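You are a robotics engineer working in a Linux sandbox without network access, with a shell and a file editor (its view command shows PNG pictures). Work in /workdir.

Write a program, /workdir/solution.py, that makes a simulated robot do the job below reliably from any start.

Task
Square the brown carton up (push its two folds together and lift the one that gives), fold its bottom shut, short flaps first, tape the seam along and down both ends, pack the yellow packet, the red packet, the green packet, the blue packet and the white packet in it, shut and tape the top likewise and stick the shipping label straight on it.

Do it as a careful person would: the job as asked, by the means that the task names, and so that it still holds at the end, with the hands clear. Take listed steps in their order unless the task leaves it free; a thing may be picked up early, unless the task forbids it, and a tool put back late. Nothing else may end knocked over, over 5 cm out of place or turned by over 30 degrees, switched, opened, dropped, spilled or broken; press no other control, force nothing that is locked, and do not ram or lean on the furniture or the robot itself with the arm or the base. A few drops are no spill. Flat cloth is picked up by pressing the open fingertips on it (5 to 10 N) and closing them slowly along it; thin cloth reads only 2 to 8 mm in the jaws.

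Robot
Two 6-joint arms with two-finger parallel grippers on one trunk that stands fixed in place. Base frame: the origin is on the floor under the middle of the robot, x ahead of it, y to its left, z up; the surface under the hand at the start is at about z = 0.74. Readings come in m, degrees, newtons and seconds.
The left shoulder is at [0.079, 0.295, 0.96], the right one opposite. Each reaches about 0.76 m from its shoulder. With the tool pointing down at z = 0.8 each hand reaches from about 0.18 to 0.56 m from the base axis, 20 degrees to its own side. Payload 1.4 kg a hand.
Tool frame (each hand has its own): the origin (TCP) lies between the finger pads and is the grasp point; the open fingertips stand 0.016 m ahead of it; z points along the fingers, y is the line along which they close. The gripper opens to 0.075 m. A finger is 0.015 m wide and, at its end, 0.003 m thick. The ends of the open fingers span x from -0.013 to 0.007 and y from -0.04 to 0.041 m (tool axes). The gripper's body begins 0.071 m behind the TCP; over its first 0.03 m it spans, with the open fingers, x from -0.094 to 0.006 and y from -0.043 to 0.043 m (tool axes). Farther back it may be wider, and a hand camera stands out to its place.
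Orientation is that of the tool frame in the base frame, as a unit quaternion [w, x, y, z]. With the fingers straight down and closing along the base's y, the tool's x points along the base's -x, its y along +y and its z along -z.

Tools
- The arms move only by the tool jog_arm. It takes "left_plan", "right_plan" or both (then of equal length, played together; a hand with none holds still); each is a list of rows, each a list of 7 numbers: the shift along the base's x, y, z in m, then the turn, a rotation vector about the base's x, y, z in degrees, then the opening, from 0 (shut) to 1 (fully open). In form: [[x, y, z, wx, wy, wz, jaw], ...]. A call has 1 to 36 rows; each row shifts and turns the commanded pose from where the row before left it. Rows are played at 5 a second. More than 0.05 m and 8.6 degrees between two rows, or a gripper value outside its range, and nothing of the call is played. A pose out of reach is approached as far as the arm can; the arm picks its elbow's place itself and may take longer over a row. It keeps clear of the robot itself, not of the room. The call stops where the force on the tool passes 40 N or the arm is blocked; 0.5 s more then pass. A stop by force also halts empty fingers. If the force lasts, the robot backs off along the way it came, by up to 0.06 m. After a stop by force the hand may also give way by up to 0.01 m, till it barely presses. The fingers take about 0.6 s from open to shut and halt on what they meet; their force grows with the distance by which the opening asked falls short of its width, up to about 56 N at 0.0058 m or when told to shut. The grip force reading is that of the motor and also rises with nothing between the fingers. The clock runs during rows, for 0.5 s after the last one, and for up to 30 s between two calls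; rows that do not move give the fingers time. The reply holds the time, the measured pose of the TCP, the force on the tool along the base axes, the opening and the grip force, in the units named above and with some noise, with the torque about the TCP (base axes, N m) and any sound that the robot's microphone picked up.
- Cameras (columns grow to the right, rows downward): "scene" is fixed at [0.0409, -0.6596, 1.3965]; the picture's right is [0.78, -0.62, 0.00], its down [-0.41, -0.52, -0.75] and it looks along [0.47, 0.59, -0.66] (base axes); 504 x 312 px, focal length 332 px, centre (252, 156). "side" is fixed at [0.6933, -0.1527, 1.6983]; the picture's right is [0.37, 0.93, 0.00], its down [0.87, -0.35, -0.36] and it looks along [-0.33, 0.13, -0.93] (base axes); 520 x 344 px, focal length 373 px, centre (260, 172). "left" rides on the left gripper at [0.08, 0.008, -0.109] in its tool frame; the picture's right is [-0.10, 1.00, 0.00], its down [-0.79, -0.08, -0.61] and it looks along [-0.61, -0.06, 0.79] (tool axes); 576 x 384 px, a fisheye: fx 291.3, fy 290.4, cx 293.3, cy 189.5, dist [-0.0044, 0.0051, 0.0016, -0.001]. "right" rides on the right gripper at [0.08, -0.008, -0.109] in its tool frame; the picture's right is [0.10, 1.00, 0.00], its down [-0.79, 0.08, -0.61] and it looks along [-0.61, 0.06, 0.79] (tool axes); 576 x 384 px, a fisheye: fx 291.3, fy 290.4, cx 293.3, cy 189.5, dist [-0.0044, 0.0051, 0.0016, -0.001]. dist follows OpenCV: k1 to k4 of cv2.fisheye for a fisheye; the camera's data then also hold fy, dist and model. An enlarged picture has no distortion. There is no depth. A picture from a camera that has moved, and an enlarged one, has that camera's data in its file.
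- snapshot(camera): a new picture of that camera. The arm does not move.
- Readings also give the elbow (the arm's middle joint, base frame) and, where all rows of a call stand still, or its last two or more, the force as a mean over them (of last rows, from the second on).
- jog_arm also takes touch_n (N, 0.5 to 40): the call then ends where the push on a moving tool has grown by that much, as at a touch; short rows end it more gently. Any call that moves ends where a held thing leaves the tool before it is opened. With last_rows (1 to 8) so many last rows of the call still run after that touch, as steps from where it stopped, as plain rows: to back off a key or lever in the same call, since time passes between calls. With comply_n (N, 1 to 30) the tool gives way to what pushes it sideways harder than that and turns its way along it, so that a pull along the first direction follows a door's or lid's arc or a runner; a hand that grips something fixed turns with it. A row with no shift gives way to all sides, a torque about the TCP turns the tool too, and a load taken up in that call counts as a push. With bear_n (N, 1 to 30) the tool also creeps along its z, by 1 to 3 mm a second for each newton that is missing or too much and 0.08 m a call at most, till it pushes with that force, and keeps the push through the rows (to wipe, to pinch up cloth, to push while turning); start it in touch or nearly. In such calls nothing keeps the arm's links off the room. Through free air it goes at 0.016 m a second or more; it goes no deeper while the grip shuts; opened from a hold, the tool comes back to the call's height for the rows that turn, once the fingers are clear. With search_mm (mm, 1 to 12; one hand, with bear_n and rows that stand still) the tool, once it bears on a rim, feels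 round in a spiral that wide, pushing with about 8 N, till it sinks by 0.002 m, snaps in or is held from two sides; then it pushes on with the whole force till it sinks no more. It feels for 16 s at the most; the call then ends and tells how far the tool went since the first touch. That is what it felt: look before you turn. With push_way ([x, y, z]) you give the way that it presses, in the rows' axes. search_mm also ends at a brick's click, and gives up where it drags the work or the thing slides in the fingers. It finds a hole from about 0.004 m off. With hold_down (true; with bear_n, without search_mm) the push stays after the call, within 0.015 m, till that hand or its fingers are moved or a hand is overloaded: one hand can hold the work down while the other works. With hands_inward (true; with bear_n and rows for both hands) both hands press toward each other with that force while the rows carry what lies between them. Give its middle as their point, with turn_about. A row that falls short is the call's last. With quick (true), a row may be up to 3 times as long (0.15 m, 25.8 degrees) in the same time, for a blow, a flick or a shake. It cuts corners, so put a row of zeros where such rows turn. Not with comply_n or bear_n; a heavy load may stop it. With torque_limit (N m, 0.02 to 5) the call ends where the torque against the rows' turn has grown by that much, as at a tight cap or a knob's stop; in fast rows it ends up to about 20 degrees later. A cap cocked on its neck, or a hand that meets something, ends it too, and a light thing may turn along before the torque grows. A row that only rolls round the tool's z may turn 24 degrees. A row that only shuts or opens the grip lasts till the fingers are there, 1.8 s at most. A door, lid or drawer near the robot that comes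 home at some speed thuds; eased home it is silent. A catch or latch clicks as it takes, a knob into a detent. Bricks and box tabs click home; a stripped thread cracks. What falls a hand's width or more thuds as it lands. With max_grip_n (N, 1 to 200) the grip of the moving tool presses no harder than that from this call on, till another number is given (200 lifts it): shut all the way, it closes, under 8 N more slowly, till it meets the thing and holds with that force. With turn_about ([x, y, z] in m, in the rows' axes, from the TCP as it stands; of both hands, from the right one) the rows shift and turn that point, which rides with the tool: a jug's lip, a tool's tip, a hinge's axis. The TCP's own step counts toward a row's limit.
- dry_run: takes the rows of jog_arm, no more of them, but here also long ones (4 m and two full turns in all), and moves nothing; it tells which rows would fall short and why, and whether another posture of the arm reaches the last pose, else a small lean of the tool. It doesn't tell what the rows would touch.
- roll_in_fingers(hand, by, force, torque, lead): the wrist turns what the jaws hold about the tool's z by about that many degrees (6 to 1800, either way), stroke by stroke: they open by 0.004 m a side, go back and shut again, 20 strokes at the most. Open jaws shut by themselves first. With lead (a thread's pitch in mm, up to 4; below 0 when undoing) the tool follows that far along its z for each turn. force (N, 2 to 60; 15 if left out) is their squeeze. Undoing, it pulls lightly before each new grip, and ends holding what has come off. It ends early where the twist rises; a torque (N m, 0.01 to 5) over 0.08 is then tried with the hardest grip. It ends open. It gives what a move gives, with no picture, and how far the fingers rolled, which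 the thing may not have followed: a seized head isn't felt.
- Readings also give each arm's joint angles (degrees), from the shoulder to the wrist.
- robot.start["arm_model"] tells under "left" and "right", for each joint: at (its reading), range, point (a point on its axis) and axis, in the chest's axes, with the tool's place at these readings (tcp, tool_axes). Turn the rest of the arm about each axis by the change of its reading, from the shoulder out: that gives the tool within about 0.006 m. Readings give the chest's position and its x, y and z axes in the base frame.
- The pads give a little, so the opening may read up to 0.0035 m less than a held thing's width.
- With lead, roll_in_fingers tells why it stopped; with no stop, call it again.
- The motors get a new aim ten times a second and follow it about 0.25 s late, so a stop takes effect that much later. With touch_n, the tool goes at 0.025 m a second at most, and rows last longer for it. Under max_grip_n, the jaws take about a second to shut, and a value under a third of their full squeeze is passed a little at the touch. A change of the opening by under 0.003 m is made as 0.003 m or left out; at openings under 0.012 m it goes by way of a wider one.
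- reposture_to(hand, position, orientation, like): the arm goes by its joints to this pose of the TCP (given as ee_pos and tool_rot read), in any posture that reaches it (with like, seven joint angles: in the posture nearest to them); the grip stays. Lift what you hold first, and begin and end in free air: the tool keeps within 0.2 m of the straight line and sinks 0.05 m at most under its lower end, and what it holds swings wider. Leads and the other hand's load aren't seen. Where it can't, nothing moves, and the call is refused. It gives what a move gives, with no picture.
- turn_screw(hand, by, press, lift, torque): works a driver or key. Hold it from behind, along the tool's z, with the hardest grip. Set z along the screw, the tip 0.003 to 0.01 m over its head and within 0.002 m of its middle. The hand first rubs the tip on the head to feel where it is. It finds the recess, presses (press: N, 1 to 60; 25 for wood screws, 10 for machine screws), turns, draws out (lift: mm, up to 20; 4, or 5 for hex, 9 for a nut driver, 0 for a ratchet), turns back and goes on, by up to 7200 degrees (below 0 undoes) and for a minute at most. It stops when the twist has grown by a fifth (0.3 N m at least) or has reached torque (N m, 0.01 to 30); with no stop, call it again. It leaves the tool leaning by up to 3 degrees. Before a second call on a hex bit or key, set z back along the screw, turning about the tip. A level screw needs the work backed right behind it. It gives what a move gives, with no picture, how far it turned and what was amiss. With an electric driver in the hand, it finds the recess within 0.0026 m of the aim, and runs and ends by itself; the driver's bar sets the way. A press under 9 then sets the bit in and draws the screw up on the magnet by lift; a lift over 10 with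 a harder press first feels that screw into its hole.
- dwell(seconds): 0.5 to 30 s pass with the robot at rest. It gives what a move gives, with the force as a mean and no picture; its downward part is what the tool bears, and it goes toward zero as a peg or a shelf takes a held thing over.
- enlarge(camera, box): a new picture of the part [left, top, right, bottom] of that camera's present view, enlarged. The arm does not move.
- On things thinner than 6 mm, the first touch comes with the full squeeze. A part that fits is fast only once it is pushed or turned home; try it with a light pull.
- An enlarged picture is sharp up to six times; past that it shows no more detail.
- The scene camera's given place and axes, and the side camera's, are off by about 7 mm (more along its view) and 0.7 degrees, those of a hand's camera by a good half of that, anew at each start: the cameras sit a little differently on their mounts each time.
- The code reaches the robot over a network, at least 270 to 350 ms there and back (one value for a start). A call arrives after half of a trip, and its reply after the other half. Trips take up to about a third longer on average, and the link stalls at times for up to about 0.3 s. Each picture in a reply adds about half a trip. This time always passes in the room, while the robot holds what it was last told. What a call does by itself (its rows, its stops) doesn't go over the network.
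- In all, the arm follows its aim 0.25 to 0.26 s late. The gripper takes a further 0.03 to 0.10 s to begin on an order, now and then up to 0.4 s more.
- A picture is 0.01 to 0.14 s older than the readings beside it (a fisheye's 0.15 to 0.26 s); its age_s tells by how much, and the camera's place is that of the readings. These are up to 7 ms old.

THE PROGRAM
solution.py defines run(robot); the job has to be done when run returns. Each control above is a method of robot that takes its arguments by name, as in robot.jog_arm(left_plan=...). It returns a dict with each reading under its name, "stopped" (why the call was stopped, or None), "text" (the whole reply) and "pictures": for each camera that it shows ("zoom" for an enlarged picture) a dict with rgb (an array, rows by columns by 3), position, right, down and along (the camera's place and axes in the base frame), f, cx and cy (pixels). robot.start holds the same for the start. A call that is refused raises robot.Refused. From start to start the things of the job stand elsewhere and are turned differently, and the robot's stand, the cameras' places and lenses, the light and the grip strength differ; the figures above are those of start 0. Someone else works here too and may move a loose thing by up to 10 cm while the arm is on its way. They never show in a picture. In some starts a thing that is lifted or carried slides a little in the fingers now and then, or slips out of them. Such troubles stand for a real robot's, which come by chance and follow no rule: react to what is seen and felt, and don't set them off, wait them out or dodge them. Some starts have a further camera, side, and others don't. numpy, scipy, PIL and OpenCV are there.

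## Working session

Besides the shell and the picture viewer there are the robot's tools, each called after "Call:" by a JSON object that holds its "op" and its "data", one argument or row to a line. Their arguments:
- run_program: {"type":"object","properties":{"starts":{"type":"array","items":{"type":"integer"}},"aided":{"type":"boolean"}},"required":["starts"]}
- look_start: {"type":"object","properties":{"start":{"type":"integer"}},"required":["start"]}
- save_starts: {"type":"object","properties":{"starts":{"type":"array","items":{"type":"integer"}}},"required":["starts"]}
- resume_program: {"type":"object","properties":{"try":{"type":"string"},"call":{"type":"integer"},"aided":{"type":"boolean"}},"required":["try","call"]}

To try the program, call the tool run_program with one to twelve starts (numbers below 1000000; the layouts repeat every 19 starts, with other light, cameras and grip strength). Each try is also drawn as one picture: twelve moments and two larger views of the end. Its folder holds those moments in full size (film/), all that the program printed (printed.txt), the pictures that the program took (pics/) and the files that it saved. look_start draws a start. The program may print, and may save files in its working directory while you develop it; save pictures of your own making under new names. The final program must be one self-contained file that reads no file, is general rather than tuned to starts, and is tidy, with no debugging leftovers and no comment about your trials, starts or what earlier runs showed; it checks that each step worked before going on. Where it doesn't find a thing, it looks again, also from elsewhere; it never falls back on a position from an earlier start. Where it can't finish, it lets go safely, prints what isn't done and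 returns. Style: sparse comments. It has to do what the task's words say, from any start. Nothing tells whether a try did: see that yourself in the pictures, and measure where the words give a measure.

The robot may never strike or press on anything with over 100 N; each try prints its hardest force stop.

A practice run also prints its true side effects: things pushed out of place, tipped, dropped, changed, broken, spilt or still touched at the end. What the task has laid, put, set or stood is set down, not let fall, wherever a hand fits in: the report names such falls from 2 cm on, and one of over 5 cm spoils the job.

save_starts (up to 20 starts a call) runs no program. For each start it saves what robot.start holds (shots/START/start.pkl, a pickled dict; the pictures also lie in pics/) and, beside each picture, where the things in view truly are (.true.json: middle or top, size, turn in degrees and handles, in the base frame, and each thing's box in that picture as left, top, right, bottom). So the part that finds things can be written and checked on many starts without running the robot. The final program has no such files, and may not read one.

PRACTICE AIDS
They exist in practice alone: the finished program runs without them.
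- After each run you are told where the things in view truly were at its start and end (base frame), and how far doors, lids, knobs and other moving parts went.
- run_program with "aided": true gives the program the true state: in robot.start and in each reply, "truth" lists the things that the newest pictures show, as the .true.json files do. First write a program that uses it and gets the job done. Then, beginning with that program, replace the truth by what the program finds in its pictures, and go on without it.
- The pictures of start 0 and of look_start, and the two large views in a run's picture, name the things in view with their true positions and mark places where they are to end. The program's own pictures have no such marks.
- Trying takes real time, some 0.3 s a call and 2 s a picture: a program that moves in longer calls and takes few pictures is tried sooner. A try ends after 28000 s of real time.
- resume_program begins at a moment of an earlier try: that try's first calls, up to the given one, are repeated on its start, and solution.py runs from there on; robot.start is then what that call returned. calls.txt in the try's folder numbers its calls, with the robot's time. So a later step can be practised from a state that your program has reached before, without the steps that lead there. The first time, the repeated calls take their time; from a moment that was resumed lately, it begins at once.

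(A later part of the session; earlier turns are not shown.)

View /tmp/a.jpg

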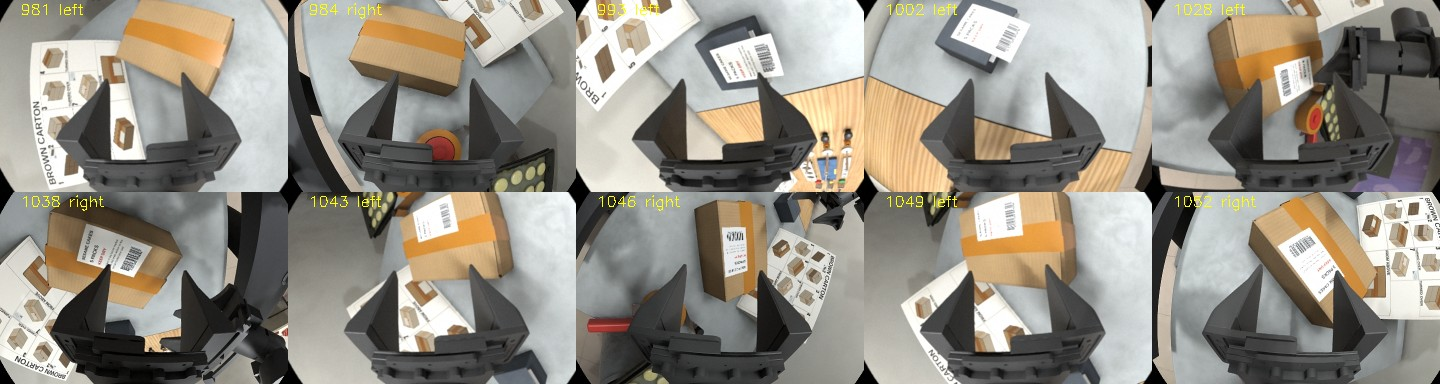

